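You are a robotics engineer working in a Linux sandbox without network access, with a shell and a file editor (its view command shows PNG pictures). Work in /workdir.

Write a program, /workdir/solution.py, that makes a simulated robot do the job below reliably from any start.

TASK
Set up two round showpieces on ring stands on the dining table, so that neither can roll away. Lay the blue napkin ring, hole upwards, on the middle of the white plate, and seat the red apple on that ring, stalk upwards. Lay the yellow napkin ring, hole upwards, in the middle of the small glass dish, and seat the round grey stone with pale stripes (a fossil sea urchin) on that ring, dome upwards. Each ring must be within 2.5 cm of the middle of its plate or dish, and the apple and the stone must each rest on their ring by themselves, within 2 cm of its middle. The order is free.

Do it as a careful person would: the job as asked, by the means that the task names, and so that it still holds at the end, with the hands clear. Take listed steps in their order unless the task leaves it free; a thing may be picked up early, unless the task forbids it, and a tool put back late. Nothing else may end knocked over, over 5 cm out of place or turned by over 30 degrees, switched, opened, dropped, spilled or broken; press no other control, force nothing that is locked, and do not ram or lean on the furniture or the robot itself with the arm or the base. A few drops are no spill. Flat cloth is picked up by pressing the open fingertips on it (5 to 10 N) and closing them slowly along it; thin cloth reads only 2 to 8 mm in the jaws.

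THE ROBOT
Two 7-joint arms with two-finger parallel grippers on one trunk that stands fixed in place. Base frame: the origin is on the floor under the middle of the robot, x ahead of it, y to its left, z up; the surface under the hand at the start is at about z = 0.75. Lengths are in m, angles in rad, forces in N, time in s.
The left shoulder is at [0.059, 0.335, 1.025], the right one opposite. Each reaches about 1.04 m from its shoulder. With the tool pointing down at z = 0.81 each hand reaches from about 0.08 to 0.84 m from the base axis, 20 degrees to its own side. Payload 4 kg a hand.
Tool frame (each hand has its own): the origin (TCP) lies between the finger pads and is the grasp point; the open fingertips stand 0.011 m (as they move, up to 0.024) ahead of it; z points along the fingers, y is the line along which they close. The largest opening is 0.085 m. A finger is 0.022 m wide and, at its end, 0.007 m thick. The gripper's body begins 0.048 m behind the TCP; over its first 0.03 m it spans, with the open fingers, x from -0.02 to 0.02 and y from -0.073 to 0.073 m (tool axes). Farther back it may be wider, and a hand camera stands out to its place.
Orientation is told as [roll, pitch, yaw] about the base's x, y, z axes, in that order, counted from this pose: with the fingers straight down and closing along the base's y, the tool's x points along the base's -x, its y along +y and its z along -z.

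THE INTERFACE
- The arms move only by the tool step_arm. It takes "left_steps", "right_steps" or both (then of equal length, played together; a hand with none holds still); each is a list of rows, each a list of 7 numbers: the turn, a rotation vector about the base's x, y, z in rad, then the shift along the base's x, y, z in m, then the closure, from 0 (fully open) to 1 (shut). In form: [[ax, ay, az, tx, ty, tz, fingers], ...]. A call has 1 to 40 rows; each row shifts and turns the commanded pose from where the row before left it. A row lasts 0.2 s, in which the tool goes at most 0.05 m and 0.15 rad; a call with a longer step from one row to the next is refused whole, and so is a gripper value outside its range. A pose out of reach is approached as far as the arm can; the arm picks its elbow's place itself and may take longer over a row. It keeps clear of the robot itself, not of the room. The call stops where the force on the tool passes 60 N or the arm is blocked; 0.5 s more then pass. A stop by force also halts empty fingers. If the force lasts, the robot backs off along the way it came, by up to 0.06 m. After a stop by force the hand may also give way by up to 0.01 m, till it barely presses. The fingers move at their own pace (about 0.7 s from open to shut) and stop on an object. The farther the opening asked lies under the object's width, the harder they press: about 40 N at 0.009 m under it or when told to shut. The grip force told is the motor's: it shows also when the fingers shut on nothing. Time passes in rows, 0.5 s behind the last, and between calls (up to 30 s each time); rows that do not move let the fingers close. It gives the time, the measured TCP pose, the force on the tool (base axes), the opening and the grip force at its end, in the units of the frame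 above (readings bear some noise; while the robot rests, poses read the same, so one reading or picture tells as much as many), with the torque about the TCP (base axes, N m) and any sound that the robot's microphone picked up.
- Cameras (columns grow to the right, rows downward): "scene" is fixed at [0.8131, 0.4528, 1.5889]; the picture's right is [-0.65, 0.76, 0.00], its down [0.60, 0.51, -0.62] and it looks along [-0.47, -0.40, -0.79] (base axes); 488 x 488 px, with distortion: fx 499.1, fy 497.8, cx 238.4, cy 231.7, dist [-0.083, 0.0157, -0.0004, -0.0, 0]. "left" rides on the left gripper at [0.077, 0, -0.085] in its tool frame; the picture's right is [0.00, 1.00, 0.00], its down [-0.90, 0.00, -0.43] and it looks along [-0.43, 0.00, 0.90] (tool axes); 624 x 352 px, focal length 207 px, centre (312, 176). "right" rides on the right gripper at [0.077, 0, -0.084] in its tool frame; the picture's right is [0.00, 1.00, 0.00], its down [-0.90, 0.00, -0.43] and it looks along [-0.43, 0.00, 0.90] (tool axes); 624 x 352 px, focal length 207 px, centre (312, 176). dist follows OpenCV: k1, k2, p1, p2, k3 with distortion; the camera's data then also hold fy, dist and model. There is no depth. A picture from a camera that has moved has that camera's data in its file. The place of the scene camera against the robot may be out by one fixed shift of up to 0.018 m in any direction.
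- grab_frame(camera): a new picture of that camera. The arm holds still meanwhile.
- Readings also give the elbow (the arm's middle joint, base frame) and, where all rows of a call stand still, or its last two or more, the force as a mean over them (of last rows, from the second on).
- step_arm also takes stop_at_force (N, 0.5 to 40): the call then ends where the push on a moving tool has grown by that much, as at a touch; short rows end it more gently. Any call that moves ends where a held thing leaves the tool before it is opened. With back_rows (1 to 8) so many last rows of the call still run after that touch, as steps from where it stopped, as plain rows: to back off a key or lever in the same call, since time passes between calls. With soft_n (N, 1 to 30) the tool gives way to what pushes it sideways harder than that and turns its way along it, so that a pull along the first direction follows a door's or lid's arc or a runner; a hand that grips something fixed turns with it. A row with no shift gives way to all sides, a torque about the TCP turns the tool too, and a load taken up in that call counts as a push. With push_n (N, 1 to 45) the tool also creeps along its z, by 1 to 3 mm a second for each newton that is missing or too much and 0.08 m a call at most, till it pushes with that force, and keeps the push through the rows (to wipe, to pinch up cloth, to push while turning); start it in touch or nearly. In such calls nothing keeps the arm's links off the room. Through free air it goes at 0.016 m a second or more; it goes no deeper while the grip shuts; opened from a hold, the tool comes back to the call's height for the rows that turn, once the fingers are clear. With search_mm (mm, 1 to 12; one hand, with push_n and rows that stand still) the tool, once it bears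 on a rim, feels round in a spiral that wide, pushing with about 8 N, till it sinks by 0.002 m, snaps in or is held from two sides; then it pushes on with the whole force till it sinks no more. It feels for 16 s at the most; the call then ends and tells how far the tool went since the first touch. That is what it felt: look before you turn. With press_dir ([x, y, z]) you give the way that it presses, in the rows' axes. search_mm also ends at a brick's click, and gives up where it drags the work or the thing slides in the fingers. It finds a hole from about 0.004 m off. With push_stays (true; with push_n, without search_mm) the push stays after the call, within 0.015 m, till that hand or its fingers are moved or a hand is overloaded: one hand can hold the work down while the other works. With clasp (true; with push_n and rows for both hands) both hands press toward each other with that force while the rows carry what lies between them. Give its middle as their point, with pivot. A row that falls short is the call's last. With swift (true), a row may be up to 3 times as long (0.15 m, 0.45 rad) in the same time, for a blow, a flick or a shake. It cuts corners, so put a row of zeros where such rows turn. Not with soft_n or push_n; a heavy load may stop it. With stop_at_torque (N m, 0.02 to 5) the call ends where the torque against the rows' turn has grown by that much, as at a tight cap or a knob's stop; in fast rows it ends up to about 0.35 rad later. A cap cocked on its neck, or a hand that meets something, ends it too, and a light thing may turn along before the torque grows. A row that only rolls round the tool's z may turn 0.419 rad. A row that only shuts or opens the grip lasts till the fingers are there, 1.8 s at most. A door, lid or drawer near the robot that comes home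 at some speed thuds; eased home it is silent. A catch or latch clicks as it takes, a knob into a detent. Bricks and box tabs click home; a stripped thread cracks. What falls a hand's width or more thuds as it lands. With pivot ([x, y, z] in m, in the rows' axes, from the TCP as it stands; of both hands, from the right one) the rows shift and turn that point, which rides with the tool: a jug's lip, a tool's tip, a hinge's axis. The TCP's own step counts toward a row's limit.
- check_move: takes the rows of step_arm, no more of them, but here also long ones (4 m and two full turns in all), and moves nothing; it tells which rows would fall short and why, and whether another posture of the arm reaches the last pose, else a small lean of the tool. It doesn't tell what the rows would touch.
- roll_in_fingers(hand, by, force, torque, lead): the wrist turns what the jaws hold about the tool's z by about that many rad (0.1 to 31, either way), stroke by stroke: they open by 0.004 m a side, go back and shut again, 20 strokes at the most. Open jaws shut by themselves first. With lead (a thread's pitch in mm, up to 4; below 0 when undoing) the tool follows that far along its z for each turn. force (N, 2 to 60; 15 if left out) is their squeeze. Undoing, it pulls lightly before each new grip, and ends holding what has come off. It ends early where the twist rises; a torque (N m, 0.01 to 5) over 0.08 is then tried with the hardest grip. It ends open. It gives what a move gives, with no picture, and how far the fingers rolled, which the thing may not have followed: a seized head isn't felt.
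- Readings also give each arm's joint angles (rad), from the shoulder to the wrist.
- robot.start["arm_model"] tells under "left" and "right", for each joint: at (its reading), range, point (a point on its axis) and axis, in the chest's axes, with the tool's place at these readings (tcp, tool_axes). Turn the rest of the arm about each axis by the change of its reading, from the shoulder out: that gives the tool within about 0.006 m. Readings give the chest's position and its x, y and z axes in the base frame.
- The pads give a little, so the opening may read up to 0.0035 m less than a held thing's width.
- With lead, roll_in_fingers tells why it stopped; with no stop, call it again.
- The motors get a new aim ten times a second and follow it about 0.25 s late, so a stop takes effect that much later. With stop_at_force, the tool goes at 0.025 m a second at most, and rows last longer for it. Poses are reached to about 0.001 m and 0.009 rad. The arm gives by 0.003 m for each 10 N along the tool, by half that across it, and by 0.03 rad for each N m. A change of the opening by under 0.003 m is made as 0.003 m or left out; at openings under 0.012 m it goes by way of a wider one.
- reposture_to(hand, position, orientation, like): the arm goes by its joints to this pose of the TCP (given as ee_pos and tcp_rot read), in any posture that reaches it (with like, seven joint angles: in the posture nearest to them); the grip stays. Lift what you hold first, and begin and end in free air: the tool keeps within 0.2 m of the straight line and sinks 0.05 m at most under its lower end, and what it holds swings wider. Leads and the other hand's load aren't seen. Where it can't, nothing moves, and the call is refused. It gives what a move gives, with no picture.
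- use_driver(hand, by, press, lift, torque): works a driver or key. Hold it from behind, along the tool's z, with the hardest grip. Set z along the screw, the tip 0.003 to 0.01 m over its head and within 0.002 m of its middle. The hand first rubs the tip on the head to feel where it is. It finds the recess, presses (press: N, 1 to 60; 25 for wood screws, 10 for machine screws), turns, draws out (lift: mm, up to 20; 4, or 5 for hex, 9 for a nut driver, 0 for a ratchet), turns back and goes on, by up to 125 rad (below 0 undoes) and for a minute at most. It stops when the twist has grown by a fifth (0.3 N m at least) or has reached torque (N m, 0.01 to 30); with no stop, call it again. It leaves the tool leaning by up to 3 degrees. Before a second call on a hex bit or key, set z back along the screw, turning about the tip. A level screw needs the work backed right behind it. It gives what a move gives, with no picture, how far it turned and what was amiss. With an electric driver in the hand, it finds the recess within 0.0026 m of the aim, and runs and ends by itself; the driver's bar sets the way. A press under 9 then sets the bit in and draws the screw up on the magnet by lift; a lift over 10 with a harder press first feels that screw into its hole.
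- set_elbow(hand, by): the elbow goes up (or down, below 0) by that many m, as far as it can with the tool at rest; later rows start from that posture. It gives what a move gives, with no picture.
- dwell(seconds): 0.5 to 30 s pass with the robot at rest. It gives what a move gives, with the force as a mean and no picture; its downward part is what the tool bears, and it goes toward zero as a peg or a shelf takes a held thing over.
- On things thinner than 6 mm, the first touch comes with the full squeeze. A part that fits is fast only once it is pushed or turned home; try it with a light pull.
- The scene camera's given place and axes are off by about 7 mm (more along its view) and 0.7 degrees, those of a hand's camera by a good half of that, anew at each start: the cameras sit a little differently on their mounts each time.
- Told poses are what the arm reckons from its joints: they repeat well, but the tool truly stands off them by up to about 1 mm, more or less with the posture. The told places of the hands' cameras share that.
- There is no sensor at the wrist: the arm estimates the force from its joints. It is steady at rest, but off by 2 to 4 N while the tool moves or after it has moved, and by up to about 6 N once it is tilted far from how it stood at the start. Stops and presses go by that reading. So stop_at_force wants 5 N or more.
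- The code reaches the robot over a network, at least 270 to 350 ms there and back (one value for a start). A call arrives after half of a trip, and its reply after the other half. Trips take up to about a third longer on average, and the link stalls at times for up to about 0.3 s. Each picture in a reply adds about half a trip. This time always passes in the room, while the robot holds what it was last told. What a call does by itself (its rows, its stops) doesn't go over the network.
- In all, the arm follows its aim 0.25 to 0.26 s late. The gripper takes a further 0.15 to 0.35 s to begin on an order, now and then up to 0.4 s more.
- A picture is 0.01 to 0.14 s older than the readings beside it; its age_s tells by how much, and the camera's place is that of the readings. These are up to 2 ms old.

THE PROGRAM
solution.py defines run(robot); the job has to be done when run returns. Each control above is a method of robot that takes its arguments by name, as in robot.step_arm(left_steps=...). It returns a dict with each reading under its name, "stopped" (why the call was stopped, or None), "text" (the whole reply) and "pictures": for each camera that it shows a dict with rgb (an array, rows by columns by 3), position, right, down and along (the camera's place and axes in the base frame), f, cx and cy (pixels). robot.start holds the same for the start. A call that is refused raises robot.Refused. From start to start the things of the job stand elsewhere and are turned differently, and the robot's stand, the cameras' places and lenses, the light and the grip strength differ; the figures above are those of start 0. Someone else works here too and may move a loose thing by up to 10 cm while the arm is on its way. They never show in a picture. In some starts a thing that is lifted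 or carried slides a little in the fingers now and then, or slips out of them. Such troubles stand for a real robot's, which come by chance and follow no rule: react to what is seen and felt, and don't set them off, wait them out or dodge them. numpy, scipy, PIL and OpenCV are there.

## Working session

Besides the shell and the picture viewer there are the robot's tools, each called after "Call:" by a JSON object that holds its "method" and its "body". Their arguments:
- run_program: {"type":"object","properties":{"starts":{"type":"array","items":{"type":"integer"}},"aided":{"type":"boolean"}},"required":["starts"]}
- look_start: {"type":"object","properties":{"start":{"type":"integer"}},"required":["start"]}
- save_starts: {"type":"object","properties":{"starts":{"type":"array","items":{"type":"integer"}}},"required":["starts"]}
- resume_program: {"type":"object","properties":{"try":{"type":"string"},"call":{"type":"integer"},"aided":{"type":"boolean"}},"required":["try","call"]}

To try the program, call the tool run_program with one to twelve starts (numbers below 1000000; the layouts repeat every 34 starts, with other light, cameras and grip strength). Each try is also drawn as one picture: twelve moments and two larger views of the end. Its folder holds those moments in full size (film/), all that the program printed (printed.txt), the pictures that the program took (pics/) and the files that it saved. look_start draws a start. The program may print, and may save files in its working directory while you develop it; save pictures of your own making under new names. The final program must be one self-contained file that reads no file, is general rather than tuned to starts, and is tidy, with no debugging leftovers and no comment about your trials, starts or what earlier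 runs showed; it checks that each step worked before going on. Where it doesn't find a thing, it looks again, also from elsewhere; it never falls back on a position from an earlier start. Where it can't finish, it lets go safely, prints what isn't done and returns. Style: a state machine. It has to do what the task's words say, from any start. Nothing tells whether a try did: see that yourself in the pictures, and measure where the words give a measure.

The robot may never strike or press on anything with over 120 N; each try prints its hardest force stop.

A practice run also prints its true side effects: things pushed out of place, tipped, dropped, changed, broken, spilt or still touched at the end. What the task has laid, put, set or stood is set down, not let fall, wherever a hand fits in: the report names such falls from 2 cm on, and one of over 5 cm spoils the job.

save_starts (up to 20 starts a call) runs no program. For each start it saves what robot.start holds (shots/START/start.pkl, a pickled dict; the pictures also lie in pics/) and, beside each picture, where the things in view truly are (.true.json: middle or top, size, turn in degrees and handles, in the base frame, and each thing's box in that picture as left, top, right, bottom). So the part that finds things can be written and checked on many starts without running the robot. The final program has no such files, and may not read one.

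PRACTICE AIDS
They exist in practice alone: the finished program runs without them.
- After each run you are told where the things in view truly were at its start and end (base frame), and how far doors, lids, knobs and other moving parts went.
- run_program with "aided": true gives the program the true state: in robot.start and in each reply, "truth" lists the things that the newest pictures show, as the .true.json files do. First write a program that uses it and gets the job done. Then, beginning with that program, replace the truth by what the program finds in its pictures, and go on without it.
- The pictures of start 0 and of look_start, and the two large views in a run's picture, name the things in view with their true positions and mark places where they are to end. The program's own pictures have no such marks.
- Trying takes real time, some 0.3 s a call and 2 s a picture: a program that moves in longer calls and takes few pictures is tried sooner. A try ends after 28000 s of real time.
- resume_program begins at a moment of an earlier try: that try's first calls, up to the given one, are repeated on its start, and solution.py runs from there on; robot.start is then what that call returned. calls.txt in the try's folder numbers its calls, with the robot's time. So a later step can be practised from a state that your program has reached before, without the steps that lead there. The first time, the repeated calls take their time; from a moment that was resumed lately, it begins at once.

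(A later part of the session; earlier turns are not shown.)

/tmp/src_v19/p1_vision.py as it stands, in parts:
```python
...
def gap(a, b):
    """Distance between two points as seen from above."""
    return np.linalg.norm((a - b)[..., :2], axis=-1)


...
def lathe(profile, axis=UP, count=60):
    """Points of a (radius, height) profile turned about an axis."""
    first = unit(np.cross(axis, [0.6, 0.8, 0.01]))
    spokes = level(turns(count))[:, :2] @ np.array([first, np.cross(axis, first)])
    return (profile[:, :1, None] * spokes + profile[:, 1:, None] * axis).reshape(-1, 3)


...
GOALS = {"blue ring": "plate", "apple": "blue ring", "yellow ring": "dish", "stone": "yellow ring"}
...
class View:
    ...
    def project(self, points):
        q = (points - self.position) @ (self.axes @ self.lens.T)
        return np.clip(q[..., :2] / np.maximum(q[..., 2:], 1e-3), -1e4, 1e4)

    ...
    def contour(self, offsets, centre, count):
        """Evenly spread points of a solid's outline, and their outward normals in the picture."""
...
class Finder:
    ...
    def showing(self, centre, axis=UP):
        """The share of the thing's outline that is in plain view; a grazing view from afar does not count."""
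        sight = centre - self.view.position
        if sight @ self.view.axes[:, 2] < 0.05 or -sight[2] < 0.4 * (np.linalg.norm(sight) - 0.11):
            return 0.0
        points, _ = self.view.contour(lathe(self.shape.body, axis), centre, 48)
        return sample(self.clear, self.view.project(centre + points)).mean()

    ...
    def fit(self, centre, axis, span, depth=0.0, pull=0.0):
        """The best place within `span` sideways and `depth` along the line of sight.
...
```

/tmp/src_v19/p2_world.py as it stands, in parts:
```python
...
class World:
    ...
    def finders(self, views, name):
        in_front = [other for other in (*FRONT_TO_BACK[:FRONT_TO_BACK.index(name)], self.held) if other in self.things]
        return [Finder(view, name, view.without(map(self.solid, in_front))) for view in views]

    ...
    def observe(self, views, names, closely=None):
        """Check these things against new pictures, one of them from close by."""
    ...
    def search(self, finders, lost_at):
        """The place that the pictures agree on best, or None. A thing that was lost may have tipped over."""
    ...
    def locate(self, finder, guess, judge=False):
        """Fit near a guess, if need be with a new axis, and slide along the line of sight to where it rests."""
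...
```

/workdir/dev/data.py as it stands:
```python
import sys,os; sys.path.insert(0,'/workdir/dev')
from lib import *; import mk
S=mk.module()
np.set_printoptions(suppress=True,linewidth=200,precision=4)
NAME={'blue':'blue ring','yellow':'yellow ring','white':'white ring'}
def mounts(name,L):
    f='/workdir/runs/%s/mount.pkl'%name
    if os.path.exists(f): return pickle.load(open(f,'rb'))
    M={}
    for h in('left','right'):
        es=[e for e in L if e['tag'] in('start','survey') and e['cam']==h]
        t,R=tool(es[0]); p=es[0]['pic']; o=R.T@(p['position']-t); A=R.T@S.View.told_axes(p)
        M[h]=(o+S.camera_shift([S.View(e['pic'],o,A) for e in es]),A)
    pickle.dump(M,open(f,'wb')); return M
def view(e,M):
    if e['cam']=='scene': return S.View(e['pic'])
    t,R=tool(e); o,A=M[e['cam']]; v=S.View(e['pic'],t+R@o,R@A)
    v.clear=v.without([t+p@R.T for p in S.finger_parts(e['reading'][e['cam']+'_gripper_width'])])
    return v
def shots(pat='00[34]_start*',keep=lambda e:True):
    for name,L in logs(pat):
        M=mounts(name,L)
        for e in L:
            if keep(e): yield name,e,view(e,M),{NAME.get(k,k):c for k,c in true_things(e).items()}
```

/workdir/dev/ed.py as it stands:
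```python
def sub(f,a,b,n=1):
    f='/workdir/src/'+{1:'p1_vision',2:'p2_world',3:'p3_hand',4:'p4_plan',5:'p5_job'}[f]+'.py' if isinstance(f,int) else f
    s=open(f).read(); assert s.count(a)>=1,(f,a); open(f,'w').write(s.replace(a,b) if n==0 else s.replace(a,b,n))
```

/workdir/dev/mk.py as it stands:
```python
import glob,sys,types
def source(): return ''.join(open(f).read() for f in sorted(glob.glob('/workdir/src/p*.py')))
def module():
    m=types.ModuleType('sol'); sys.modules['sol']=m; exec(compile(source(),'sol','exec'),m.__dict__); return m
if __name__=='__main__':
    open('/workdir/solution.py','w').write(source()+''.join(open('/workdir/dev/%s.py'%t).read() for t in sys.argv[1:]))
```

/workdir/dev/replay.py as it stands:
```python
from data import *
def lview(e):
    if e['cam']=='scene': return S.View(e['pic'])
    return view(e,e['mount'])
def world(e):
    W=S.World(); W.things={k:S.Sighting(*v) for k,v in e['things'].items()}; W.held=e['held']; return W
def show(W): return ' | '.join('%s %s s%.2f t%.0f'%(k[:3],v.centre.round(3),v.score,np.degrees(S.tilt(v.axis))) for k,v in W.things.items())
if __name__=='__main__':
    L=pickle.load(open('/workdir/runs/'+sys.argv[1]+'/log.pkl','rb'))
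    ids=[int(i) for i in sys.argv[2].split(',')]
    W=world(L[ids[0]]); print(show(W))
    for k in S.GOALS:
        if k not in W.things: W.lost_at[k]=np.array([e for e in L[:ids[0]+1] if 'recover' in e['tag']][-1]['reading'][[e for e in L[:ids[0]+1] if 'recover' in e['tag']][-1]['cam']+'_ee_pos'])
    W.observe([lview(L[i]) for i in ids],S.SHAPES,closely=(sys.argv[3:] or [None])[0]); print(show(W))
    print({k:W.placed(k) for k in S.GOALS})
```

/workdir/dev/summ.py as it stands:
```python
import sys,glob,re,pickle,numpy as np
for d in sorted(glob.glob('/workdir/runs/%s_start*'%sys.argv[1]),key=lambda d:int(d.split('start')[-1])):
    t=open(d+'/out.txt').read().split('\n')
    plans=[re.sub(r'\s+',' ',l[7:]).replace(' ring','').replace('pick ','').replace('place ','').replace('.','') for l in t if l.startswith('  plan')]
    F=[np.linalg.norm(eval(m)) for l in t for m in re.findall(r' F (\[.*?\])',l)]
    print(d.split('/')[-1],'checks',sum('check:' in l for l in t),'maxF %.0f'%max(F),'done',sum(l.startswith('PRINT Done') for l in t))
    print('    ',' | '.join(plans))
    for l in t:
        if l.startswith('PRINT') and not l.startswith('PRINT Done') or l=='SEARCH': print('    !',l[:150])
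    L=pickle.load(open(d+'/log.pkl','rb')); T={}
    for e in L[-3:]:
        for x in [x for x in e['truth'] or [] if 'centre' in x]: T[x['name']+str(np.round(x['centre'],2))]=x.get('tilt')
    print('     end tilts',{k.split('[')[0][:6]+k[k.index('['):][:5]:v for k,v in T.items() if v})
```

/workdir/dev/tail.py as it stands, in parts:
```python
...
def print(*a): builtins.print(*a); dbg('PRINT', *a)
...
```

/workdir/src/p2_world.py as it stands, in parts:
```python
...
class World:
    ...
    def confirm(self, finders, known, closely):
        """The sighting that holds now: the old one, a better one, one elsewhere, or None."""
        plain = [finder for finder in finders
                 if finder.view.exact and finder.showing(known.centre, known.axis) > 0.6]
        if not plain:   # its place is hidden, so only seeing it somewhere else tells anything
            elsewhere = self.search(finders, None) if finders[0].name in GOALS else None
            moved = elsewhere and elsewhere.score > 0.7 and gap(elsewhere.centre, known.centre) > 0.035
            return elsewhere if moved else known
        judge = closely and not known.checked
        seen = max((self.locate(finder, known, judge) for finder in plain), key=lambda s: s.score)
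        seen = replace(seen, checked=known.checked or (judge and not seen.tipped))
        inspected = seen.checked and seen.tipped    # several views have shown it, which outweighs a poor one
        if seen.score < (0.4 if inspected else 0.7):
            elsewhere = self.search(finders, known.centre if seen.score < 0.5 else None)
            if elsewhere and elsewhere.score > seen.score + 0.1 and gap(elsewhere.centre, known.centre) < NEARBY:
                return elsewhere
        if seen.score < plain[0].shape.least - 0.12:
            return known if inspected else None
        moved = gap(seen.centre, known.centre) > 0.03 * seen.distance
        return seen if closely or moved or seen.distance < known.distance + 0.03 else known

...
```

Call:
{"method": "run_program", "body": {"starts": [83,102,103,104,105,107,110,115,119,121], "aided": true}}

```text
start 83: the program ran to its end; ended at 159 s after 90 calls; force stops 0; side effects: none; picture: runs/024_start83/film.png
truly, at the start (base frame, m): napkin ring middle [0.45, -0.3, 0.763], turned 90.0 degrees; table plate top [0.455, -0.01, 0.755], turned 90.0 degrees; apple middle [0.64, 0.13, 0.787], turned 90.0 degrees; napkin ring middle [0.502, 0.26, 0.763], turned -41.0 degrees; table dish top [0.64, 0.13, 0.754], turned 90.0 degrees; fossil sea urchin middle [0.67, -0.02, 0.763], turned 90.0 degrees; chequered mug middle [0.556, -0.177, 0.8], turned -70.0 degrees; dinner plate middle [0.455, -0.01, 0.761], turned 90.0 degrees; glass dish middle [0.64, 0.13, 0.766], turned 90.0 degrees; napkin ring middle [0.6, -0.35, 0.763], turned 90.0 degrees
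truly, at the end (base frame, m): napkin ring middle [0.454, -0.011, 0.768], turned 124.0 degrees; table plate top [0.455, -0.01, 0.755], turned 90.0 degrees; apple middle [0.454, -0.011, 0.814], turned 93.0 degrees; napkin ring middle [0.641, 0.13, 0.767], turned -50.0 degrees; table dish top [0.64, 0.13, 0.754], turned 90.0 degrees; fossil sea urchin middle [0.642, 0.129, 0.793], turned 101.0 degrees; chequered mug middle [0.556, -0.177, 0.8], turned -70.0 degrees; napkin ring middle [0.6, -0.35, 0.763], turned 90.0 degrees; glass dish middle [0.64, 0.13, 0.766], turned 90.0 degrees; dinner plate middle [0.455, -0.01, 0.761], turned 90.0 degrees
Done: the blue ring stands on the plate.
Done: the apple stands on the blue ring.
Done: the yellow ring stands on the dish.
Done: the stone stands on the yellow ring.

start 102: the program ran to its end; ended at 160 s after 91 calls; force stops 0; side effects: none; picture: runs/024_start102/film.png
truly, at the start (base frame, m): napkin ring middle [0.45, -0.25, 0.763], turned 90.0 degrees; table plate top [0.455, 0.04, 0.755], turned 90.0 degrees; apple middle [0.64, 0.18, 0.787], turned 90.0 degrees; napkin ring middle [0.539, 0.381, 0.763], turned -102.0 degrees; table dish top [0.64, 0.18, 0.754], turned 90.0 degrees; fossil sea urchin middle [0.67, 0.03, 0.763], turned 90.0 degrees; chequered mug middle [0.556, -0.127, 0.8], turned -70.0 degrees; glass dish middle [0.64, 0.18, 0.766], turned 90.0 degrees; dinner plate middle [0.455, 0.04, 0.761], turned 90.0 degrees; napkin ring middle [0.6, -0.3, 0.763], turned 90.0 degrees
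truly, at the end (base frame, m): napkin ring middle [0.455, 0.038, 0.768], turned 120.0 degrees; table plate top [0.455, 0.04, 0.755], turned 90.0 degrees; apple middle [0.456, 0.038, 0.814], turned 92.0 degrees; napkin ring middle [0.641, 0.18, 0.767], turned -128.0 degrees; table dish top [0.64, 0.18, 0.754], turned 90.0 degrees; fossil sea urchin middle [0.642, 0.182, 0.793], turned 102.0 degrees; napkin ring middle [0.6, -0.3, 0.763], turned 90.0 degrees; chequered mug middle [0.556, -0.127, 0.8], turned -70.0 degrees; glass dish middle [0.64, 0.18, 0.766], turned 90.0 degrees; dinner plate middle [0.455, 0.04, 0.761], turned 90.0 degrees
Done: the blue ring stands on the plate.
Done: the apple stands on the blue ring.
Done: the yellow ring stands on the dish.
Done: the stone stands on the yellow ring.

start 103: the program ran to its end; ended at 161 s after 90 calls; force stops 0; side effects: none; picture: runs/024_start103/film.png
truly, at the start (base frame, m): napkin ring middle [0.45, -0.3, 0.763], turned 90.0 degrees; table plate top [0.455, -0.01, 0.755], turned 90.0 degrees; apple middle [0.64, 0.13, 0.787], turned 90.0 degrees; napkin ring middle [0.397, 0.33, 0.763], turned 90.0 degrees; table dish top [0.64, 0.13, 0.754], turned 90.0 degrees; fossil sea urchin middle [0.67, -0.02, 0.763], turned 90.0 degrees; chequered mug middle [0.556, -0.177, 0.8], turned -70.0 degrees; dinner plate middle [0.455, -0.01, 0.761], turned 90.0 degrees; glass dish middle [0.64, 0.13, 0.766], turned 90.0 degrees; napkin ring middle [0.6, -0.35, 0.763], turned 90.0 degrees
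truly, at the end (base frame, m): napkin ring middle [0.456, -0.01, 0.768], turned 123.0 degrees; table plate top [0.455, -0.01, 0.755], turned 90.0 degrees; apple middle [0.457, -0.01, 0.814], turned 93.0 degrees; napkin ring middle [0.641, 0.129, 0.767], turned 73.0 degrees; table dish top [0.64, 0.13, 0.754], turned 90.0 degrees; fossil sea urchin middle [0.641, 0.131, 0.793], turned 101.0 degrees; chequered mug middle [0.556, -0.177, 0.8], turned -70.0 degrees; napkin ring middle [0.6, -0.35, 0.763], turned 90.0 degrees; glass dish middle [0.64, 0.13, 0.766], turned 90.0 degrees; dinner plate middle [0.455, -0.01, 0.761], turned 90.0 degrees
Done: the blue ring stands on the plate.
Done: the apple stands on the blue ring.
Done: the yellow ring stands on the dish.
Done: the stone stands on the yellow ring.

start 104: the program ran to its end; ended at 153 s after 90 calls; force stops 0; side effects: none; picture: runs/024_start104/film.png
truly, at the start (base frame, m): napkin ring middle [0.45, -0.3, 0.763], turned 90.0 degrees; table plate top [0.455, -0.01, 0.755], turned 90.0 degrees; apple middle [0.64, 0.13, 0.787], turned 90.0 degrees; napkin ring middle [0.524, 0.341, 0.763], turned -81.0 degrees; table dish top [0.64, 0.13, 0.754], turned 90.0 degrees; fossil sea urchin middle [0.67, -0.02, 0.763], turned 90.0 degrees; chequered mug middle [0.556, -0.177, 0.8], turned -70.0 degrees; napkin ring middle [0.6, -0.35, 0.763], turned 90.0 degrees; dinner plate middle [0.455, -0.01, 0.761], turned 90.0 degrees; glass dish middle [0.64, 0.13, 0.766], turned 90.0 degrees
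truly, at the end (base frame, m): napkin ring middle [0.455, -0.011, 0.768], turned 124.0 degrees; table plate top [0.455, -0.01, 0.755], turned 90.0 degrees; apple middle [0.455, -0.011, 0.814], turned 93.0 degrees; napkin ring middle [0.642, 0.13, 0.767], turned -101.0 degrees; table dish top [0.64, 0.13, 0.754], turned 90.0 degrees; fossil sea urchin middle [0.642, 0.13, 0.793], turned 101.0 degrees; chequered mug middle [0.556, -0.177, 0.8], turned -70.0 degrees; napkin ring middle [0.6, -0.35, 0.763], turned 90.0 degrees; glass dish middle [0.64, 0.13, 0.766], turned 90.0 degrees; dinner plate middle [0.455, -0.01, 0.761], turned 90.0 degrees
Done: the blue ring stands on the plate.
Done: the apple stands on the blue ring.
Done: the yellow ring stands on the dish.
Done: the stone stands on the yellow ring.

start 105: the program ran to its end; ended at 158 s after 90 calls; force stops 0; side effects: none; picture: runs/024_start105/film.png
truly, at the start (base frame, m): napkin ring middle [0.45, -0.3, 0.763], turned 90.0 degrees; table plate top [0.455, -0.01, 0.755], turned 90.0 degrees; apple middle [0.64, 0.13, 0.787], turned 90.0 degrees; napkin ring middle [0.556, 0.268, 0.763], turned 37.0 degrees; table dish top [0.64, 0.13, 0.754], turned 90.0 degrees; fossil sea urchin middle [0.67, -0.02, 0.763], turned 90.0 degrees; glass dish middle [0.64, 0.13, 0.766], turned 90.0 degrees; chequered mug middle [0.556, -0.177, 0.8], turned -70.0 degrees; dinner plate middle [0.455, -0.01, 0.761], turned 90.0 degrees; napkin ring middle [0.6, -0.35, 0.763], turned 90.0 degrees
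truly, at the end (base frame, m): napkin ring middle [0.455, -0.01, 0.768], turned 124.0 degrees; table plate top [0.455, -0.01, 0.755], turned 90.0 degrees; apple middle [0.456, -0.01, 0.814], turned 93.0 degrees; napkin ring middle [0.641, 0.129, 0.767], turned 25.0 degrees; table dish top [0.64, 0.13, 0.754], turned 90.0 degrees; fossil sea urchin middle [0.641, 0.129, 0.793], turned 101.0 degrees; chequered mug middle [0.556, -0.177, 0.8], turned -70.0 degrees; napkin ring middle [0.6, -0.35, 0.763], turned 90.0 degrees; glass dish middle [0.64, 0.13, 0.766], turned 90.0 degrees; dinner plate middle [0.455, -0.01, 0.761], turned 90.0 degrees
Done: the blue ring stands on the plate.
Done: the apple stands on the blue ring.
Done: the yellow ring stands on the dish.
Done: the stone stands on the yellow ring.

start 107: the program ran to its end; ended at 191 s after 110 calls; force stops 0; side effects: none; picture: runs/024_start107/film.png
truly, at the start (base frame, m): napkin ring middle [0.5, -0.3, 0.763], turned 90.0 degrees; table plate top [0.505, -0.01, 0.755], turned 90.0 degrees; apple middle [0.69, 0.13, 0.787], turned 90.0 degrees; napkin ring middle [0.572, 0.223, 0.763], turned 178.0 degrees; table dish top [0.69, 0.13, 0.754], turned 90.0 degrees; fossil sea urchin middle [0.72, -0.02, 0.763], turned 90.0 degrees; chequered mug middle [0.606, -0.177, 0.8], turned -70.0 degrees; dinner plate middle [0.505, -0.01, 0.761], turned 90.0 degrees; glass dish middle [0.69, 0.13, 0.766], turned 90.0 degrees; napkin ring middle [0.65, -0.35, 0.763], turned 90.0 degrees
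truly, at the end (base frame, m): napkin ring middle [0.506, -0.01, 0.768], turned 121.0 degrees; table plate top [0.505, -0.01, 0.755], turned 90.0 degrees; apple middle [0.507, -0.01, 0.814], turned 94.0 degrees; napkin ring middle [0.692, 0.129, 0.767], turned 173.0 degrees; table dish top [0.69, 0.13, 0.754], turned 90.0 degrees; fossil sea urchin middle [0.692, 0.128, 0.793], turned 100.0 degrees; chequered mug middle [0.606, -0.177, 0.8], turned -70.0 degrees; napkin ring middle [0.65, -0.35, 0.763], turned 90.0 degrees; glass dish middle [0.69, 0.13, 0.766], turned 90.0 degrees; dinner plate middle [0.505, -0.01, 0.761], turned 90.0 degrees
Done: the blue ring stands on the plate.
Done: the apple stands on the blue ring.
Done: the yellow ring stands on the dish.
Done: the stone stands on the yellow ring.

start 110: the program ran to its end; ended at 167 s after 104 calls; force stops 0; side effects: none; picture: runs/024_start110/film.png
truly, at the start (base frame, m): napkin ring middle [0.45, -0.3, 0.763], turned 90.0 degrees; table plate top [0.455, -0.01, 0.755], turned 90.0 degrees; apple middle [0.64, 0.13, 0.787], turned 90.0 degrees; napkin ring middle [0.515, 0.247, 0.763], turned -146.0 degrees; table dish top [0.64, 0.13, 0.754], turned 90.0 degrees; fossil sea urchin middle [0.67, -0.02, 0.763], turned 90.0 degrees; chequered mug middle [0.556, -0.177, 0.8], turned -70.0 degrees; glass dish middle [0.64, 0.13, 0.766], turned 90.0 degrees; napkin ring middle [0.6, -0.35, 0.763], turned 90.0 degrees; dinner plate middle [0.455, -0.01, 0.761], turned 90.0 degrees
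truly, at the end (base frame, m): napkin ring middle [0.455, -0.012, 0.768], turned 120.0 degrees; table plate top [0.455, -0.01, 0.755], turned 90.0 degrees; apple middle [0.456, -0.012, 0.814], turned 93.0 degrees; napkin ring middle [0.642, 0.128, 0.767], turned -145.0 degrees; table dish top [0.64, 0.13, 0.754], turned 90.0 degrees; fossil sea urchin middle [0.641, 0.127, 0.793], turned 122.0 degrees; chequered mug middle [0.556, -0.177, 0.8], turned -70.0 degrees; napkin ring middle [0.6, -0.35, 0.763], turned 90.0 degrees; glass dish middle [0.64, 0.13, 0.766], turned 90.0 degrees; dinner plate middle [0.455, -0.01, 0.761], turned 90.0 degrees
CARRY: nothing is left between the fingers
Done: the blue ring stands on the plate.
Done: the apple stands on the blue ring.
Done: the yellow ring stands on the dish.
Done: the stone stands on the yellow ring.

start 115: the program ran to its end; ended at 164 s after 96 calls; force stops 0; side effects: none; picture: runs/024_start115/film.png
truly, at the start (base frame, m): napkin ring middle [0.5, -0.3, 0.763], turned 90.0 degrees; table plate top [0.505, -0.01, 0.755], turned 90.0 degrees; apple middle [0.69, 0.13, 0.787], turned 90.0 degrees; napkin ring middle [0.538, 0.323, 0.763], turned 117.0 degrees; table dish top [0.69, 0.13, 0.754], turned 90.0 degrees; fossil sea urchin middle [0.72, -0.02, 0.763], turned 90.0 degrees; chequered mug middle [0.606, -0.177, 0.8], turned -70.0 degrees; napkin ring middle [0.65, -0.35, 0.763], turned 90.0 degrees; glass dish middle [0.69, 0.13, 0.766], turned 90.0 degrees; dinner plate middle [0.505, -0.01, 0.761], turned 90.0 degrees
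truly, at the end (base frame, m): napkin ring middle [0.505, -0.01, 0.768], turned 103.0 degrees; table plate top [0.505, -0.01, 0.755], turned 90.0 degrees; apple middle [0.504, -0.009, 0.814], turned 118.0 degrees; napkin ring middle [0.69, 0.13, 0.767], turned 93.0 degrees; table dish top [0.69, 0.13, 0.754], turned 90.0 degrees; fossil sea urchin middle [0.689, 0.13, 0.793], turned 100.0 degrees; chequered mug middle [0.606, -0.177, 0.8], turned -70.0 degrees; napkin ring middle [0.65, -0.35, 0.763], turned 90.0 degrees; glass dish middle [0.69, 0.13, 0.766], turned 90.0 degrees; dinner plate middle [0.505, -0.01, 0.761], turned 90.0 degrees
Done: the blue ring stands on the plate.
Done: the apple stands on the blue ring.
Done: the yellow ring stands on the dish.
Done: the stone stands on the yellow ring.

start 119: the program ran to its end; ended at 160 s after 90 calls; force stops 0; side effects: none; picture: runs/024_start119/film.png
truly, at the start (base frame, m): napkin ring middle [0.45, -0.3, 0.763], turned 90.0 degrees; table plate top [0.455, -0.01, 0.755], turned 90.0 degrees; apple middle [0.64, 0.13, 0.787], turned 90.0 degrees; napkin ring middle [0.471, 0.349, 0.763], turned -5.0 degrees; table dish top [0.64, 0.13, 0.754], turned 90.0 degrees; fossil sea urchin middle [0.67, -0.02, 0.763], turned 90.0 degrees; chequered mug middle [0.556, -0.177, 0.8], turned -70.0 degrees; dinner plate middle [0.455, -0.01, 0.761], turned 90.0 degrees; napkin ring middle [0.6, -0.35, 0.763], turned 90.0 degrees; glass dish middle [0.64, 0.13, 0.766], turned 90.0 degrees
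truly, at the end (base frame, m): napkin ring middle [0.455, -0.01, 0.768], turned 124.0 degrees; table plate top [0.455, -0.01, 0.755], turned 90.0 degrees; apple middle [0.453, -0.009, 0.814], turned 105.0 degrees; napkin ring middle [0.641, 0.13, 0.767], turned -27.0 degrees; table dish top [0.64, 0.13, 0.754], turned 90.0 degrees; fossil sea urchin middle [0.64, 0.13, 0.793], turned 101.0 degrees; chequered mug middle [0.556, -0.177, 0.8], turned -70.0 degrees; napkin ring middle [0.6, -0.35, 0.763], turned 90.0 degrees; glass dish middle [0.64, 0.13, 0.766], turned 90.0 degrees; dinner plate middle [0.455, -0.01, 0.761], turned 90.0 degrees
Done: the blue ring stands on the plate.
Done: the apple stands on the blue ring.
Done: the yellow ring stands on the dish.
Done: the stone stands on the yellow ring.

start 121: the program ran to its end; ended at 180 s after 110 calls; force stops 0; side effects: none; picture: runs/024_start121/film.png
truly, at the start (base frame, m): napkin ring middle [0.45, -0.25, 0.763], turned 90.0 degrees; table plate top [0.455, 0.04, 0.755], turned 90.0 degrees; apple middle [0.64, 0.18, 0.787], turned 90.0 degrees; napkin ring middle [0.531, 0.352, 0.763], turned 148.0 degrees; table dish top [0.64, 0.18, 0.754], turned 90.0 degrees; fossil sea urchin middle [0.67, 0.03, 0.763], turned 90.0 degrees; chequered mug middle [0.556, -0.127, 0.8], turned -70.0 degrees; napkin ring middle [0.6, -0.3, 0.763], turned 90.0 degrees; glass dish middle [0.64, 0.18, 0.766], turned 90.0 degrees; dinner plate middle [0.455, 0.04, 0.761], turned 90.0 degrees
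truly, at the end (base frame, m): napkin ring middle [0.456, 0.039, 0.768], turned 120.0 degrees; table plate top [0.455, 0.04, 0.755], turned 90.0 degrees; apple middle [0.455, 0.041, 0.814], turned 92.0 degrees; napkin ring middle [0.641, 0.181, 0.767], turned 115.0 degrees; table dish top [0.64, 0.18, 0.754], turned 90.0 degrees; fossil sea urchin middle [0.644, 0.183, 0.793], turned 109.0 degrees; napkin ring middle [0.6, -0.3, 0.763], turned 90.0 degrees; chequered mug middle [0.556, -0.127, 0.8], turned -70.0 degrees; glass dish middle [0.64, 0.18, 0.766], turned 90.0 degrees; dinner plate middle [0.455, 0.04, 0.761], turned 90.0 degrees
CARRY: nothing is left between the fingers
Done: the blue ring stands on the plate.
Done: the apple stands on the blue ring.
Done: the yellow ring stands on the dish.
Done: the stone stands on the yellow ring.
```

```bash
cd /workdir; python3 dev/summ.py 024 | cut -c1-220
```

```text
024_start83 checks 0 maxF 6 done 4
     blue -> plate right [ 5 10] [39 10] | apple -> blue left [-43 5] [-41 5] | yellow -> dish left [-9 0] [-19 0] | stone -> yellow left [-30 15] [-19 15]
     end tilts {}
024_start102 checks 0 maxF 4 done 4
     blue -> plate right [13 10] [43 10] | apple -> blue left [-38 5] [-36 5] | yellow -> dish left [7 0] [-14 0] | stone -> yellow left [-26 15] [-14 15]
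    ! PRINT reposture left [2.321, -0.951, 1.316, 1.906, 1.318, 1.405, -1.204] [2.541, -0.281, 2.292, 1.894, 0.468, 0.672, -0.494] None
     end tilts {}
024_start103 checks 0 maxF 3 done 4
     blue -> plate right [ 6 10] [39 10] | apple -> blue left [-44 0] [-41 0] | yellow -> dish left [-1 0] [-20 0] | stone -> yellow left [-30 15] [-20 15]
     end tilts {}
024_start104 checks 0 maxF 5 done 4
     blue -> plate right [ 5 10] [39 10] | apple -> blue left [-44 5] [-41 5] | yellow -> dish left [1 0] [-20 0] | stone -> yellow left [-30 15] [-19 15]
     end tilts {}
024_start105 checks 0 maxF 4 done 4
     blue -> plate right [ 5 10] [39 10] | apple -> blue left [-44 0] [-41 0] | yellow -> dish left [-8 0] [-19 0] | stone -> yellow left [-30 15] [-19 15]
     end tilts {}
024_start107 checks 0 maxF 3 done 4
     blue -> plate right [ 4 10] [36 10] | apple -> blue left [-42 0] [-38 0] | yellow -> dish left [-12 0] [-18 0] | apple -> blue right [36 10] [36 10] | stone -> yellow left [-28 15] [-18 15]
    ! PRINT  #34 inspected n5 0.2s apple:[ 0.508 -0.011  0.814] s0.82 t0 e[ 1 -1  0]/0 [0. 0. 1.]
     end tilts {}
024_start110 checks 0 maxF 6 done 4
     blue -> plate right [ 5 10] [39 10] | apple -> blue left [-44 5] [-41 5] | yellow -> dish left [-11 0] [-19 0] | stone -> yellow left [-30 15] [-20 15] | stone -> yellow left [-55 15] [-20 15]
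    ! PRINT CARRY: nothing is left between the fingers
     end tilts {}
024_start115 checks 0 maxF 6 done 4
     blue -> plate right [ 5 10] [36 10] | blue -> plate right [17 10] [36 10] | apple -> blue left [-66 0] [-38 0] | yellow -> dish left [-2 0] [-18 0] | stone -> yellow left [-28 15] [-18 15]
     end tilts {}
024_start119 checks 0 maxF 5 done 4
     blue -> plate right [ 6 10] [39 10] | apple -> blue left [-56 5] [-41 5] | yellow -> dish left [2 0] [-19 0] | stone -> yellow left [-30 15] [-19 15]
     end tilts {}
024_start121 checks 0 maxF 6 done 4
     blue -> plate right [13 10] [43 10] | apple -> blue left [-39 5] [-36 5] | yellow -> dish left [3 0] [-15 0] | yellow -> dish left [26 0] [-15 0] | stone -> yellow left [-26 15] [-15 15] | stone -> yellow left [-29 
    ! PRINT CARRY: nothing is left between the fingers
     end tilts {}
```

```bash
cd /workdir; grep -n -A45 "plan yellow" runs/024_start107/out.txt | cut -c1-260 | head -80; grep -B12 "plan yellow" runs/024_start107/out.txt | cut -c1-260
```

```text
62:  plan yellow ring -> dish left pick [-12.   0.] place [-18.   0.]
63-APPROACH
64-    92.2 l n9 [0.5709 0.2229 0.8948] err [-0.   0.3 -0.2] F [-0.4, -1.1, -0.6] w 0.0631 0.1 
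65-  #22 obs 1.0s yellow:[0.571 0.222 0.763] s0.88 t0 e[-1 -1  0]/0
66-    95.6 l n5 [0.5721 0.2221 0.8093] err [0.7 0.2 0.1] F [-0.2, -0.2, 0.9] w 0.0631 0.1 
67-  #23 obs 0.0s yellow:[0.572 0.223 0.763] s0.88 t0 e[0 0 0]/0
68-    98.5 l n7 [0.5712 0.2232 0.7783] err [-0.9  0.5 -0.1] F [-0.9, -0.3, 1.2] w 0.0631 0.0 
69-  #24 obs 0.0s yellow:[0.572 0.223 0.763] s0.87 t0 e[0 0 0]/0
70-GRASP
71-   100.7 l n1 [0.5716 0.223  0.7787] err [ 0.4 -0.2  0.4] F [-0.8, -0.5, -0.2] w 0.0451 33.6 
72-  #25 in hand [ 0.6 -0.1 15.7] yellow:[0.572 0.223 0.763] s0.85 t0 e[0 0 0]/0
73-CARRY
74-   102.7 l n3 [0.572  0.2229 0.8227] err [ 0.4 -0.1 -0.1] F [-1.1, 0.2, -0.3] w 0.0451 33.8 
75-   105.4 l n8 [0.6879 0.1294 0.8223] err [-1.1  0.3 -0.5] F [-1.3, -0.7, -0.6] w 0.0451 34.3 
76-  #26 in hand [ 0.6 -0.1 15.7] yellow:[0.689 0.129 0.807] s0.84 t1 e[1 0 0]/1
77-  #26 obs 0.1s dish:[0.691 0.129 0.766] s0.77 t0 e[ 1 -1  0]/0 | stone:[ 0.72  -0.022  0.764] s0.74 t0 e[ 0 -2  0]/0
78-SET_DOWN
79-   107.5 l n3 [0.6903 0.1294 0.7933] err [ 0.2 -0.2  0.5] F [-0.2, -0.9, 0.6] w 0.0451 33.9 
80-   111.5 l n27 [0.6914 0.1297 0.7823] err [ 1.3  0.1 15.5] F [-0.8, -1.0, 0.9] w 0.0451 34.2 stopped in row 15 (left hand): the force on the tool changed by as much as was asked; the commanded pose now l
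81-  #27 in hand [ 0.6 -0.1 15.7] yellow:[0.692 0.129 0.767] s0.85 t0 e[0 0 0]/0
82-  #27 obs 0.6s dish:[0.691 0.13  0.766] s0.84 t0 e[1 0 0]/0 | stone:[ 0.72  -0.023  0.764] s0.67 t0 e[ 0 -3  0]/0
83-RELEASE
84-   114.3 l n1 [0.6906 0.1296 0.7824] err [-0.8 -0.1  0.1] F [-0.5, -0.9, -0.8] w 0.0631 0.1 
85-   115.6 l n2 [0.6907 0.1297 0.8022] err [ 0.1  0.1 -0.2] F [-0.2, -0.6, -0.6] w 0.0631 0.0 
86-   117.5 l n5 [0.6905 0.1299 0.8945] err [-0.2  0.2 -0.5] F [-0.6, -0.1, -0.4] w 0.0628 0.2 
87-  #28 obs 0.6s apple:[ 0.469 -0.037  0.79 ] s0.70 t0 e[-38 -27 -24]/0 | yellow:[0.691 0.128 0.767] s0.85 t0 e[-1 -1  0]/0
88-CHOOSE
89-   123.2 l n16 [0.4502 0.4995 1.0506] err [ 0.2 -0.5  0.6] F [0.0, 0.6, -0.8] w 0.0852 0.1 
90-  plan apple -> blue ring right pick [36. 10.] place [36. 10.]
91-APPROACH
92-   128.6 r n17 [ 0.4687 -0.0378  0.8949] err [ 0.2 -0.5 -0.1] F [-0.3, 1.1, -0.5] w 0.0852 0.1 
93-  #29 obs 0.7s apple:[ 0.508 -0.011  0.814] s0.85 t0 e[ 1 -1  0]/0
94-CHOOSE
95-INSPECT
96-   131.7 r n3 [ 0.4837 -0.0286  0.8953] err [ 0.1 -0.4  0.3] F [0.3, 2.1, 0.4] w 0.0852 0.1 
97-   134.6 r n5 [0.5889 0.0485 0.8943] err [-0.2  0.6 -0.7] F [0.3, 0.8, -1.6] w 0.0852 0.1 
98-   138.8 r n8 [0.3796 0.118  0.8946] err [ 1.3  0.2 -0.4] F [2.2, -0.4, 0.4] w 0.0852 0.2 
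99-   142.2 r n8 [ 0.3849 -0.0991  0.895 ] err [-1.4 -0.7  0. ] F [1.9, 1.7, -0.4] w 0.0852 0.0 
100-   145.8 r n8 [ 0.5892 -0.1741  0.895 ] err [0.2 0.1 0. ] F [-1.0, -0.4, 0.4] w 0.0852 0.0 
101-PRINT  #34 inspected n5 0.2s apple:[ 0.508 -0.011  0.814] s0.82 t0 e[ 1 -1  0]/0 [0. 0. 1.]
102-CHOOSE
103-   150.5 r n13 [ 0.45   -0.5001  1.0501] err [ 0.  -0.1  0.1] F [-0.6, 0.6, -2.0] w 0.0852 0.1 
104-  plan stone -> yellow ring left pick [-28.  15.] place [-18.  15.]
105-APPROACH
106-   156.3 l n21 [ 0.7169 -0.0212  0.8954] err [-0.6  0.   0.4] F [-0.9, -0.9, -0.5] w 0.058 0.1 
107-  #35 obs 1.6s stone:[ 0.719 -0.021  0.764] s0.80 t0 e[-1 -1  0]/0
  #19 obs 0.7s yellow:[0.571 0.225 0.763] s0.66 t0 e[-1  2  0]/0
SET_DOWN
    78.5 l n1 [ 0.5077 -0.01    0.8302] err [ 0.2 -0.5 -0.9] F [0.1, 0.4, -2.9] w 0.072 34.3 
    82.3 l n26 [ 0.5076 -0.0099  0.8199] err [ 0.1 -0.4 14.8] F [-0.5, 0.9, 1.2] w 0.072 34.0 stopped in row 14 (left hand): the force on the tool changed by as much as was asked; the commanded pose now l
  #20 in hand [-0.6  0.7  7.6] apple:[ 0.507 -0.01   0.812] s0.74 t0 e[ 0  0 -2]/0
  #20 obs 0.7s yellow:[0.571 0.223 0.763] s0.66 t0 e[-1  0  0]/0
RELEASE
    84.9 l n1 [ 0.5076 -0.0099  0.82  ] err [0.  0.  0.1] F [0.3, 0.5, 0.6] w 0.0852 0.0 
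    86.2 l n2 [ 0.5072 -0.0095  0.8401] err [-0.4  0.4  0.1] F [-0.6, -0.2, 0.5] w 0.0852 0.1 
    87.6 l n3 [ 0.5072 -0.0101  0.895 ] err [ 0.  -0.6  0. ] F [-0.3, 0.1, -0.7] w 0.0852 0.1 
  #21 obs 0.6s apple:[ 0.506 -0.01   0.814] s0.78 t0 e[-1  0  0]/0
CHOOSE
  plan yellow ring -> dish left pick [-12.   0.] place [-18.   0.]
```

```bash
cd /workdir/dev; python3 - <<'E'
from replay import *
L=pickle.load(open('/workdir/runs/024_start107/log.pkl','rb')); e=L[28]; v=lview(e); W=world(e)
f=W.finders([v],'apple')[0]; k=W.things['apple']
print(k.centre,f.showing(k.centre),v.position)
print(W.locate(f,k).score,W.locate(f,k).centre)
s=W.search([f],None); print(s.centre,s.score,f.showing(s.centre))
im=e['pic']['rgb'][...,::-1].copy()
for c,col in((k.centre,(0,255,0)),(s.centre,(255,0,0))):
    p,_=v.contour(S.lathe(S.APPLE),c,40)
    for q in v.project(c+p): cv2.circle(im,tuple(int(a) for a in q),1,col,-1)
cv2.imwrite('m1.png',cv2.resize(im,None,fx=1.5,fy=1.5))
E
```

```text
[ 0.5059 -0.0101  0.8135] 0.45829263 [0.766  0.1047 0.9873]
0.7966989974693033 [ 0.507  -0.0125  0.8135]
[ 0.4689 -0.037   0.7896] 0.7036789173884835 0.51204425
```

View /workdir/dev/m1.png

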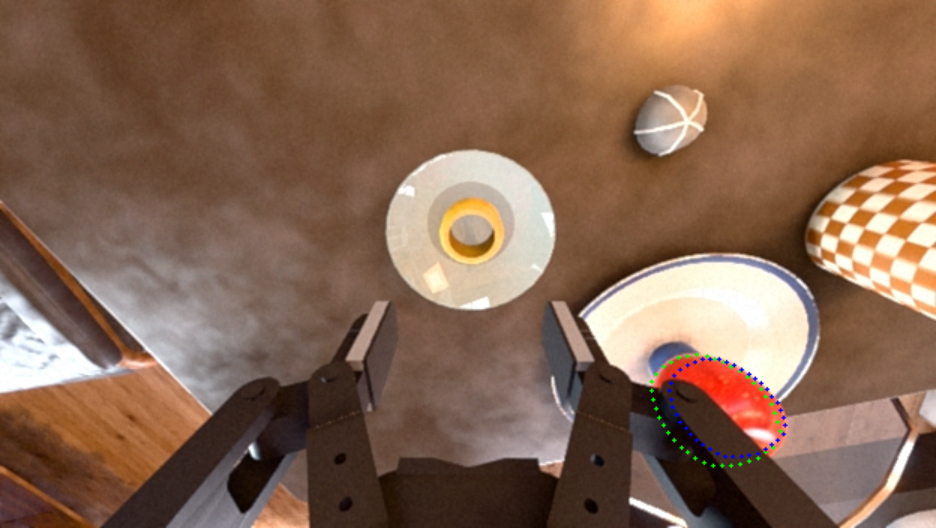

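```bash
cd /workdir/dev; python3 - <<'E'
from ed import sub
sub(2,'''        if not plain:   # its place is hidden, so only seeing it somewhere else tells anything
            elsewhere = self.search(finders, None) if finders[0].name in GOALS else None
            moved = elsewhere and elsewhere.score > 0.7 and gap(elsewhere.centre, known.centre) > 0.035
            return elsewhere if moved else known
''','''        if not plain:   # its place is largely hidden, so only seeing it better somewhere else tells anything
            elsewhere = self.search(finders, None) if finders[0].name in GOALS else None
            glimpses = [finder.fit(known.centre, known.axis, 0.005).score for finder in finders
                        if finder.showing(known.centre, known.axis) > 0.2]
            better = elsewhere and elsewhere.score > max([0.6, *glimpses]) + 0.1
            return elsewhere if better and gap(elsewhere.centre, known.centre) > 0.035 else known
''')
E
python3 - <<'E'
import sys; sys.path.insert(0,'/workdir/dev')
from replay import *
L=pickle.load(open('/workdir/runs/024_start107/log.pkl','rb')); e=L[28]; v=lview(e); W=world(e)
W.observe([v],S.NEEDED,closely='yellow ring'); print(show(W))
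E
cd /workdir; grep -h "obs" runs/024_*/out.txt | grep -oE "[a-z]+:\[[^]]*\] s[0-9.]+ t[0-9]+ e\[[^]]*\]/[0-9]+|[a-z]+:GONE" | python3 -c "
import sys,re,numpy as np
for l in sys.stdin:
    m=re.search(r'e\[([^]]*)\]',l)
    if not m or np.abs(list(map(int,m.group(1).split()))).max()>6: print(l.strip())
"
```

```text
pla [ 0.505 -0.011  0.761] s0.87 t0 | dis [0.691 0.13  0.766] s0.84 t0 | mug [ 0.602 -0.161  0.8  ] s0.62 t0 | app [ 0.506 -0.01   0.814] s0.78 t0 | sto [ 0.72  -0.023  0.764] s0.67 t0 | blu [ 0.507 -0.01   0.768] s0.85 t0 | yel [0.691 0.128 0.767] s0.85 t0 | whi [ 0.652 -0.352  0.763] s0.88 t0
apple:[ 0.469 -0.037  0.79 ] s0.70 t0 e[-38 -27 -24]/0
plate:[ 0.457 -0.017  0.761] s0.81 t0 e[ 2 -7  0]/0
```

```bash
cd /workdir; cp -r src /tmp/src_v20; python3 dev/mk.py tail hookdrop
```

```text
(no output)
```

Call:
{"method": "run_program", "body": {"starts": [83,106,108,111,113,120], "aided": true}}

```text
start 83: the program ran to its end; ended at 359 s after 217 calls; force stops 0; side effects: none; picture: runs/025_start83/film.png
truly, at the start (base frame, m): napkin ring middle [0.45, -0.3, 0.763], turned 90.0 degrees; table plate top [0.455, -0.01, 0.755], turned 90.0 degrees; apple middle [0.64, 0.13, 0.787], turned 90.0 degrees; napkin ring middle [0.502, 0.26, 0.763], turned -41.0 degrees; table dish top [0.64, 0.13, 0.754], turned 90.0 degrees; fossil sea urchin middle [0.67, -0.02, 0.763], turned 90.0 degrees; chequered mug middle [0.556, -0.177, 0.8], turned -70.0 degrees; dinner plate middle [0.455, -0.01, 0.761], turned 90.0 degrees; glass dish middle [0.64, 0.13, 0.766], turned 90.0 degrees; napkin ring middle [0.6, -0.35, 0.763], turned 90.0 degrees
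truly, at the end (base frame, m): napkin ring middle [0.457, -0.009, 0.768], turned 71.0 degrees; table plate top [0.455, -0.01, 0.755], turned 90.0 degrees; apple middle [0.457, -0.009, 0.814], turned 80.0 degrees; napkin ring middle [0.643, 0.153, 0.767], turned 51.0 degrees; table dish top [0.639, 0.154, 0.754], turned 93.0 degrees; fossil sea urchin middle [0.643, 0.154, 0.793], turned 159.0 degrees; chequered mug middle [0.556, -0.177, 0.8], turned -70.0 degrees; napkin ring middle [0.6, -0.35, 0.763], turned 90.0 degrees; glass dish middle [0.639, 0.154, 0.766], turned 93.0 degrees; dinner plate middle [0.455, -0.01, 0.761], turned 90.0 degrees
CARRY: nothing is left between the fingers
CARRY: nothing is left between the fingers
CARRY: nothing is left between the fingers
CARRY: nothing is left between the fingers
Done: the blue ring stands on the plate.
Done: the apple stands on the blue ring.
Done: the yellow ring stands on the dish.
Done: the stone stands on the yellow ring.

start 106: the program ran to its end; ended at 227 s after 150 calls; force stops 0; side effects: none; picture: runs/025_start106/film.png
truly, at the start (base frame, m): napkin ring middle [0.45, -0.3, 0.763], turned 90.0 degrees; table plate top [0.455, -0.01, 0.755], turned 90.0 degrees; apple middle [0.64, 0.13, 0.787], turned 90.0 degrees; napkin ring middle [0.571, 0.271, 0.763], turned 18.0 degrees; table dish top [0.64, 0.13, 0.754], turned 90.0 degrees; fossil sea urchin middle [0.67, -0.02, 0.763], turned 90.0 degrees; chequered mug middle [0.556, -0.177, 0.8], turned -70.0 degrees; dinner plate middle [0.455, -0.01, 0.761], turned 90.0 degrees; glass dish middle [0.64, 0.13, 0.766], turned 90.0 degrees; napkin ring middle [0.6, -0.35, 0.763], turned 90.0 degrees
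truly, at the end (base frame, m): napkin ring middle [0.447, -0.019, 0.768], turned 118.0 degrees; table plate top [0.455, -0.01, 0.755], turned 90.0 degrees; apple middle [0.452, -0.019, 0.814], turned 46.0 degrees; napkin ring middle [0.641, 0.13, 0.767], turned 3.0 degrees; table dish top [0.64, 0.131, 0.754], turned 90.0 degrees; fossil sea urchin middle [0.642, 0.13, 0.793], turned 128.0 degrees; chequered mug middle [0.556, -0.177, 0.8], turned -70.0 degrees; napkin ring middle [0.6, -0.35, 0.763], turned 90.0 degrees; glass dish middle [0.64, 0.131, 0.766], turned 90.0 degrees; dinner plate middle [0.455, -0.01, 0.761], turned 90.0 degrees
CARRY: nothing is left between the fingers
CARRY: nothing is left between the fingers
CARRY: nothing is left between the fingers
CARRY: nothing is left between the fingers
Done: the blue ring stands on the plate.
Done: the apple stands on the blue ring.
Done: the yellow ring stands on the dish.
Done: the stone stands on the yellow ring.

start 108: the program ran to its end; ended at 844 s after 494 calls; force stops 0; side effects: none; picture: runs/025_start108/film.png
truly, at the start (base frame, m): napkin ring middle [0.45, -0.3, 0.763], turned 90.0 degrees; table plate top [0.455, -0.01, 0.755], turned 90.0 degrees; apple middle [0.64, 0.13, 0.787], turned 90.0 degrees; napkin ring middle [0.354, 0.249, 0.763], turned -94.0 degrees; table dish top [0.64, 0.13, 0.754], turned 90.0 degrees; fossil sea urchin middle [0.67, -0.02, 0.763], turned 90.0 degrees; chequered mug middle [0.556, -0.177, 0.8], turned -70.0 degrees; napkin ring middle [0.6, -0.35, 0.763], turned 90.0 degrees; dinner plate middle [0.455, -0.01, 0.761], turned 90.0 degrees; glass dish middle [0.64, 0.13, 0.766], turned 90.0 degrees
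truly, at the end (base frame, m): napkin ring middle [0.453, -0.01, 0.768], turned -8.0 degrees; table plate top [0.455, -0.01, 0.755], turned 90.0 degrees; apple middle [0.457, -0.014, 0.814], turned -100.0 degrees; napkin ring middle [0.648, 0.129, 0.767], turned 147.0 degrees; table dish top [0.647, 0.13, 0.754], turned 92.0 degrees; fossil sea urchin middle [0.649, 0.13, 0.793], turned -127.0 degrees; chequered mug middle [0.556, -0.177, 0.8], turned -70.0 degrees; napkin ring middle [0.6, -0.35, 0.763], turned 90.0 degrees; glass dish middle [0.647, 0.13, 0.766], turned 92.0 degrees; dinner plate middle [0.455, -0.01, 0.761], turned 90.0 degrees
CARRY: nothing is left between the fingers
CARRY: nothing is left between the fingers
CARRY: nothing is left between the fingers
CARRY: nothing is left between the fingers
CARRY: nothing is left between the fingers
CARRY: nothing is left between the fingers
Done: the blue ring stands on the plate.
Done: the apple stands on the blue ring.
Done: the yellow ring stands on the dish.
Done: the stone stands on the yellow ring.

start 111: the program ran to its end; ended at 666 s after 390 calls; force stops 0; side effects: none; picture: runs/025_start111/film.png
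truly, at the start (base frame, m): napkin ring middle [0.45, -0.25, 0.763], turned 90.0 degrees; table plate top [0.455, 0.04, 0.755], turned 90.0 degrees; apple middle [0.64, 0.18, 0.787], turned 90.0 degrees; napkin ring middle [0.396, 0.346, 0.763], turned -76.0 degrees; table dish top [0.64, 0.18, 0.754], turned 90.0 degrees; fossil sea urchin middle [0.67, 0.03, 0.763], turned 90.0 degrees; chequered mug middle [0.556, -0.127, 0.8], turned -70.0 degrees; napkin ring middle [0.6, -0.3, 0.763], turned 90.0 degrees; glass dish middle [0.64, 0.18, 0.766], turned 90.0 degrees; dinner plate middle [0.455, 0.04, 0.761], turned 90.0 degrees
truly, at the end (base frame, m): napkin ring middle [0.454, 0.039, 0.768], turned 11.0 degrees; table plate top [0.455, 0.04, 0.755], turned 90.0 degrees; apple middle [0.453, 0.041, 0.814], turned 58.0 degrees; napkin ring middle [0.642, 0.179, 0.767], turned 7.0 degrees; table dish top [0.639, 0.18, 0.754], turned 90.0 degrees; fossil sea urchin middle [0.641, 0.18, 0.793], turned 86.0 degrees; napkin ring middle [0.6, -0.3, 0.763], turned 90.0 degrees; chequered mug middle [0.556, -0.127, 0.8], turned -70.0 degrees; glass dish middle [0.639, 0.18, 0.766], turned 90.0 degrees; dinner plate middle [0.455, 0.04, 0.761], turned 90.0 degrees
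CARRY: nothing is left between the fingers
CARRY: nothing is left between the fingers
CARRY: nothing is left between the fingers
CARRY: nothing is left between the fingers
CARRY: nothing is left between the fingers
CARRY: nothing is left between the fingers
CARRY: nothing is left between the fingers
Done: the blue ring stands on the plate.
Done: the apple stands on the blue ring.
Done: the yellow ring stands on the dish.
Done: the stone stands on the yellow ring.

start 113: the program ran to its end; ended at 507 s after 311 calls; force stops 0; side effects: none; picture: runs/025_start113/film.png
truly, at the start (base frame, m): napkin ring middle [0.45, -0.25, 0.763], turned 90.0 degrees; table plate top [0.455, 0.04, 0.755], turned 90.0 degrees; apple middle [0.64, 0.18, 0.787], turned 90.0 degrees; napkin ring middle [0.528, 0.353, 0.763], turned -14.0 degrees; table dish top [0.64, 0.18, 0.754], turned 90.0 degrees; fossil sea urchin middle [0.67, 0.03, 0.763], turned 90.0 degrees; chequered mug middle [0.556, -0.127, 0.8], turned -70.0 degrees; napkin ring middle [0.6, -0.3, 0.763], turned 90.0 degrees; dinner plate middle [0.455, 0.04, 0.761], turned 90.0 degrees; glass dish middle [0.64, 0.18, 0.766], turned 90.0 degrees
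truly, at the end (base frame, m): napkin ring middle [0.456, 0.041, 0.768], turned 140.0 degrees; table plate top [0.455, 0.04, 0.755], turned 90.0 degrees; apple middle [0.455, 0.041, 0.814], turned 107.0 degrees; napkin ring middle [0.641, 0.181, 0.767], turned -7.0 degrees; table dish top [0.64, 0.182, 0.754], turned 91.0 degrees; fossil sea urchin middle [0.64, 0.183, 0.793], turned -122.0 degrees; napkin ring middle [0.6, -0.3, 0.763], turned 90.0 degrees; chequered mug middle [0.556, -0.127, 0.8], turned -70.0 degrees; glass dish middle [0.64, 0.182, 0.766], turned 91.0 degrees; dinner plate middle [0.455, 0.04, 0.761], turned 90.0 degrees
CARRY: nothing is left between the fingers
CARRY: nothing is left between the fingers
CARRY: nothing is left between the fingers
CARRY: nothing is left between the fingers
CARRY: nothing is left between the fingers
CARRY: nothing is left between the fingers
Done: the blue ring stands on the plate.
Done: the apple stands on the blue ring.
Done: the yellow ring stands on the dish.
Done: the stone stands on the yellow ring.

start 120: the program ran to its end; ended at 376 s after 223 calls; force stops 0; side effects: none; picture: runs/025_start120/film.png
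truly, at the start (base frame, m): napkin ring middle [0.45, -0.3, 0.763], turned 90.0 degrees; table plate top [0.455, -0.01, 0.755], turned 90.0 degrees; apple middle [0.64, 0.13, 0.787], turned 90.0 degrees; napkin ring middle [0.399, 0.248, 0.763], turned 123.0 degrees; table dish top [0.64, 0.13, 0.754], turned 90.0 degrees; fossil sea urchin middle [0.67, -0.02, 0.763], turned 90.0 degrees; chequered mug middle [0.556, -0.177, 0.8], turned -70.0 degrees; dinner plate middle [0.455, -0.01, 0.761], turned 90.0 degrees; glass dish middle [0.64, 0.13, 0.766], turned 90.0 degrees; napkin ring middle [0.6, -0.35, 0.763], turned 90.0 degrees
truly, at the end (base frame, m): napkin ring middle [0.455, -0.01, 0.768], turned 115.0 degrees; table plate top [0.455, -0.01, 0.755], turned 90.0 degrees; apple middle [0.453, -0.008, 0.814], turned 93.0 degrees; napkin ring middle [0.651, 0.134, 0.767], turned -19.0 degrees; table dish top [0.649, 0.135, 0.754], turned 83.0 degrees; fossil sea urchin middle [0.652, 0.136, 0.793], turned 121.0 degrees; chequered mug middle [0.556, -0.177, 0.8], turned -70.0 degrees; napkin ring middle [0.6, -0.35, 0.763], turned 90.0 degrees; glass dish middle [0.649, 0.135, 0.766], turned 83.0 degrees; dinner plate middle [0.455, -0.01, 0.761], turned 90.0 degrees
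CARRY: nothing is left between the fingers
CARRY: nothing is left between the fingers
CARRY: nothing is left between the fingers
Done: the blue ring stands on the plate.
Done: the apple stands on the blue ring.
Done: the yellow ring stands on the dish.
Done: the stone stands on the yellow ring.
```

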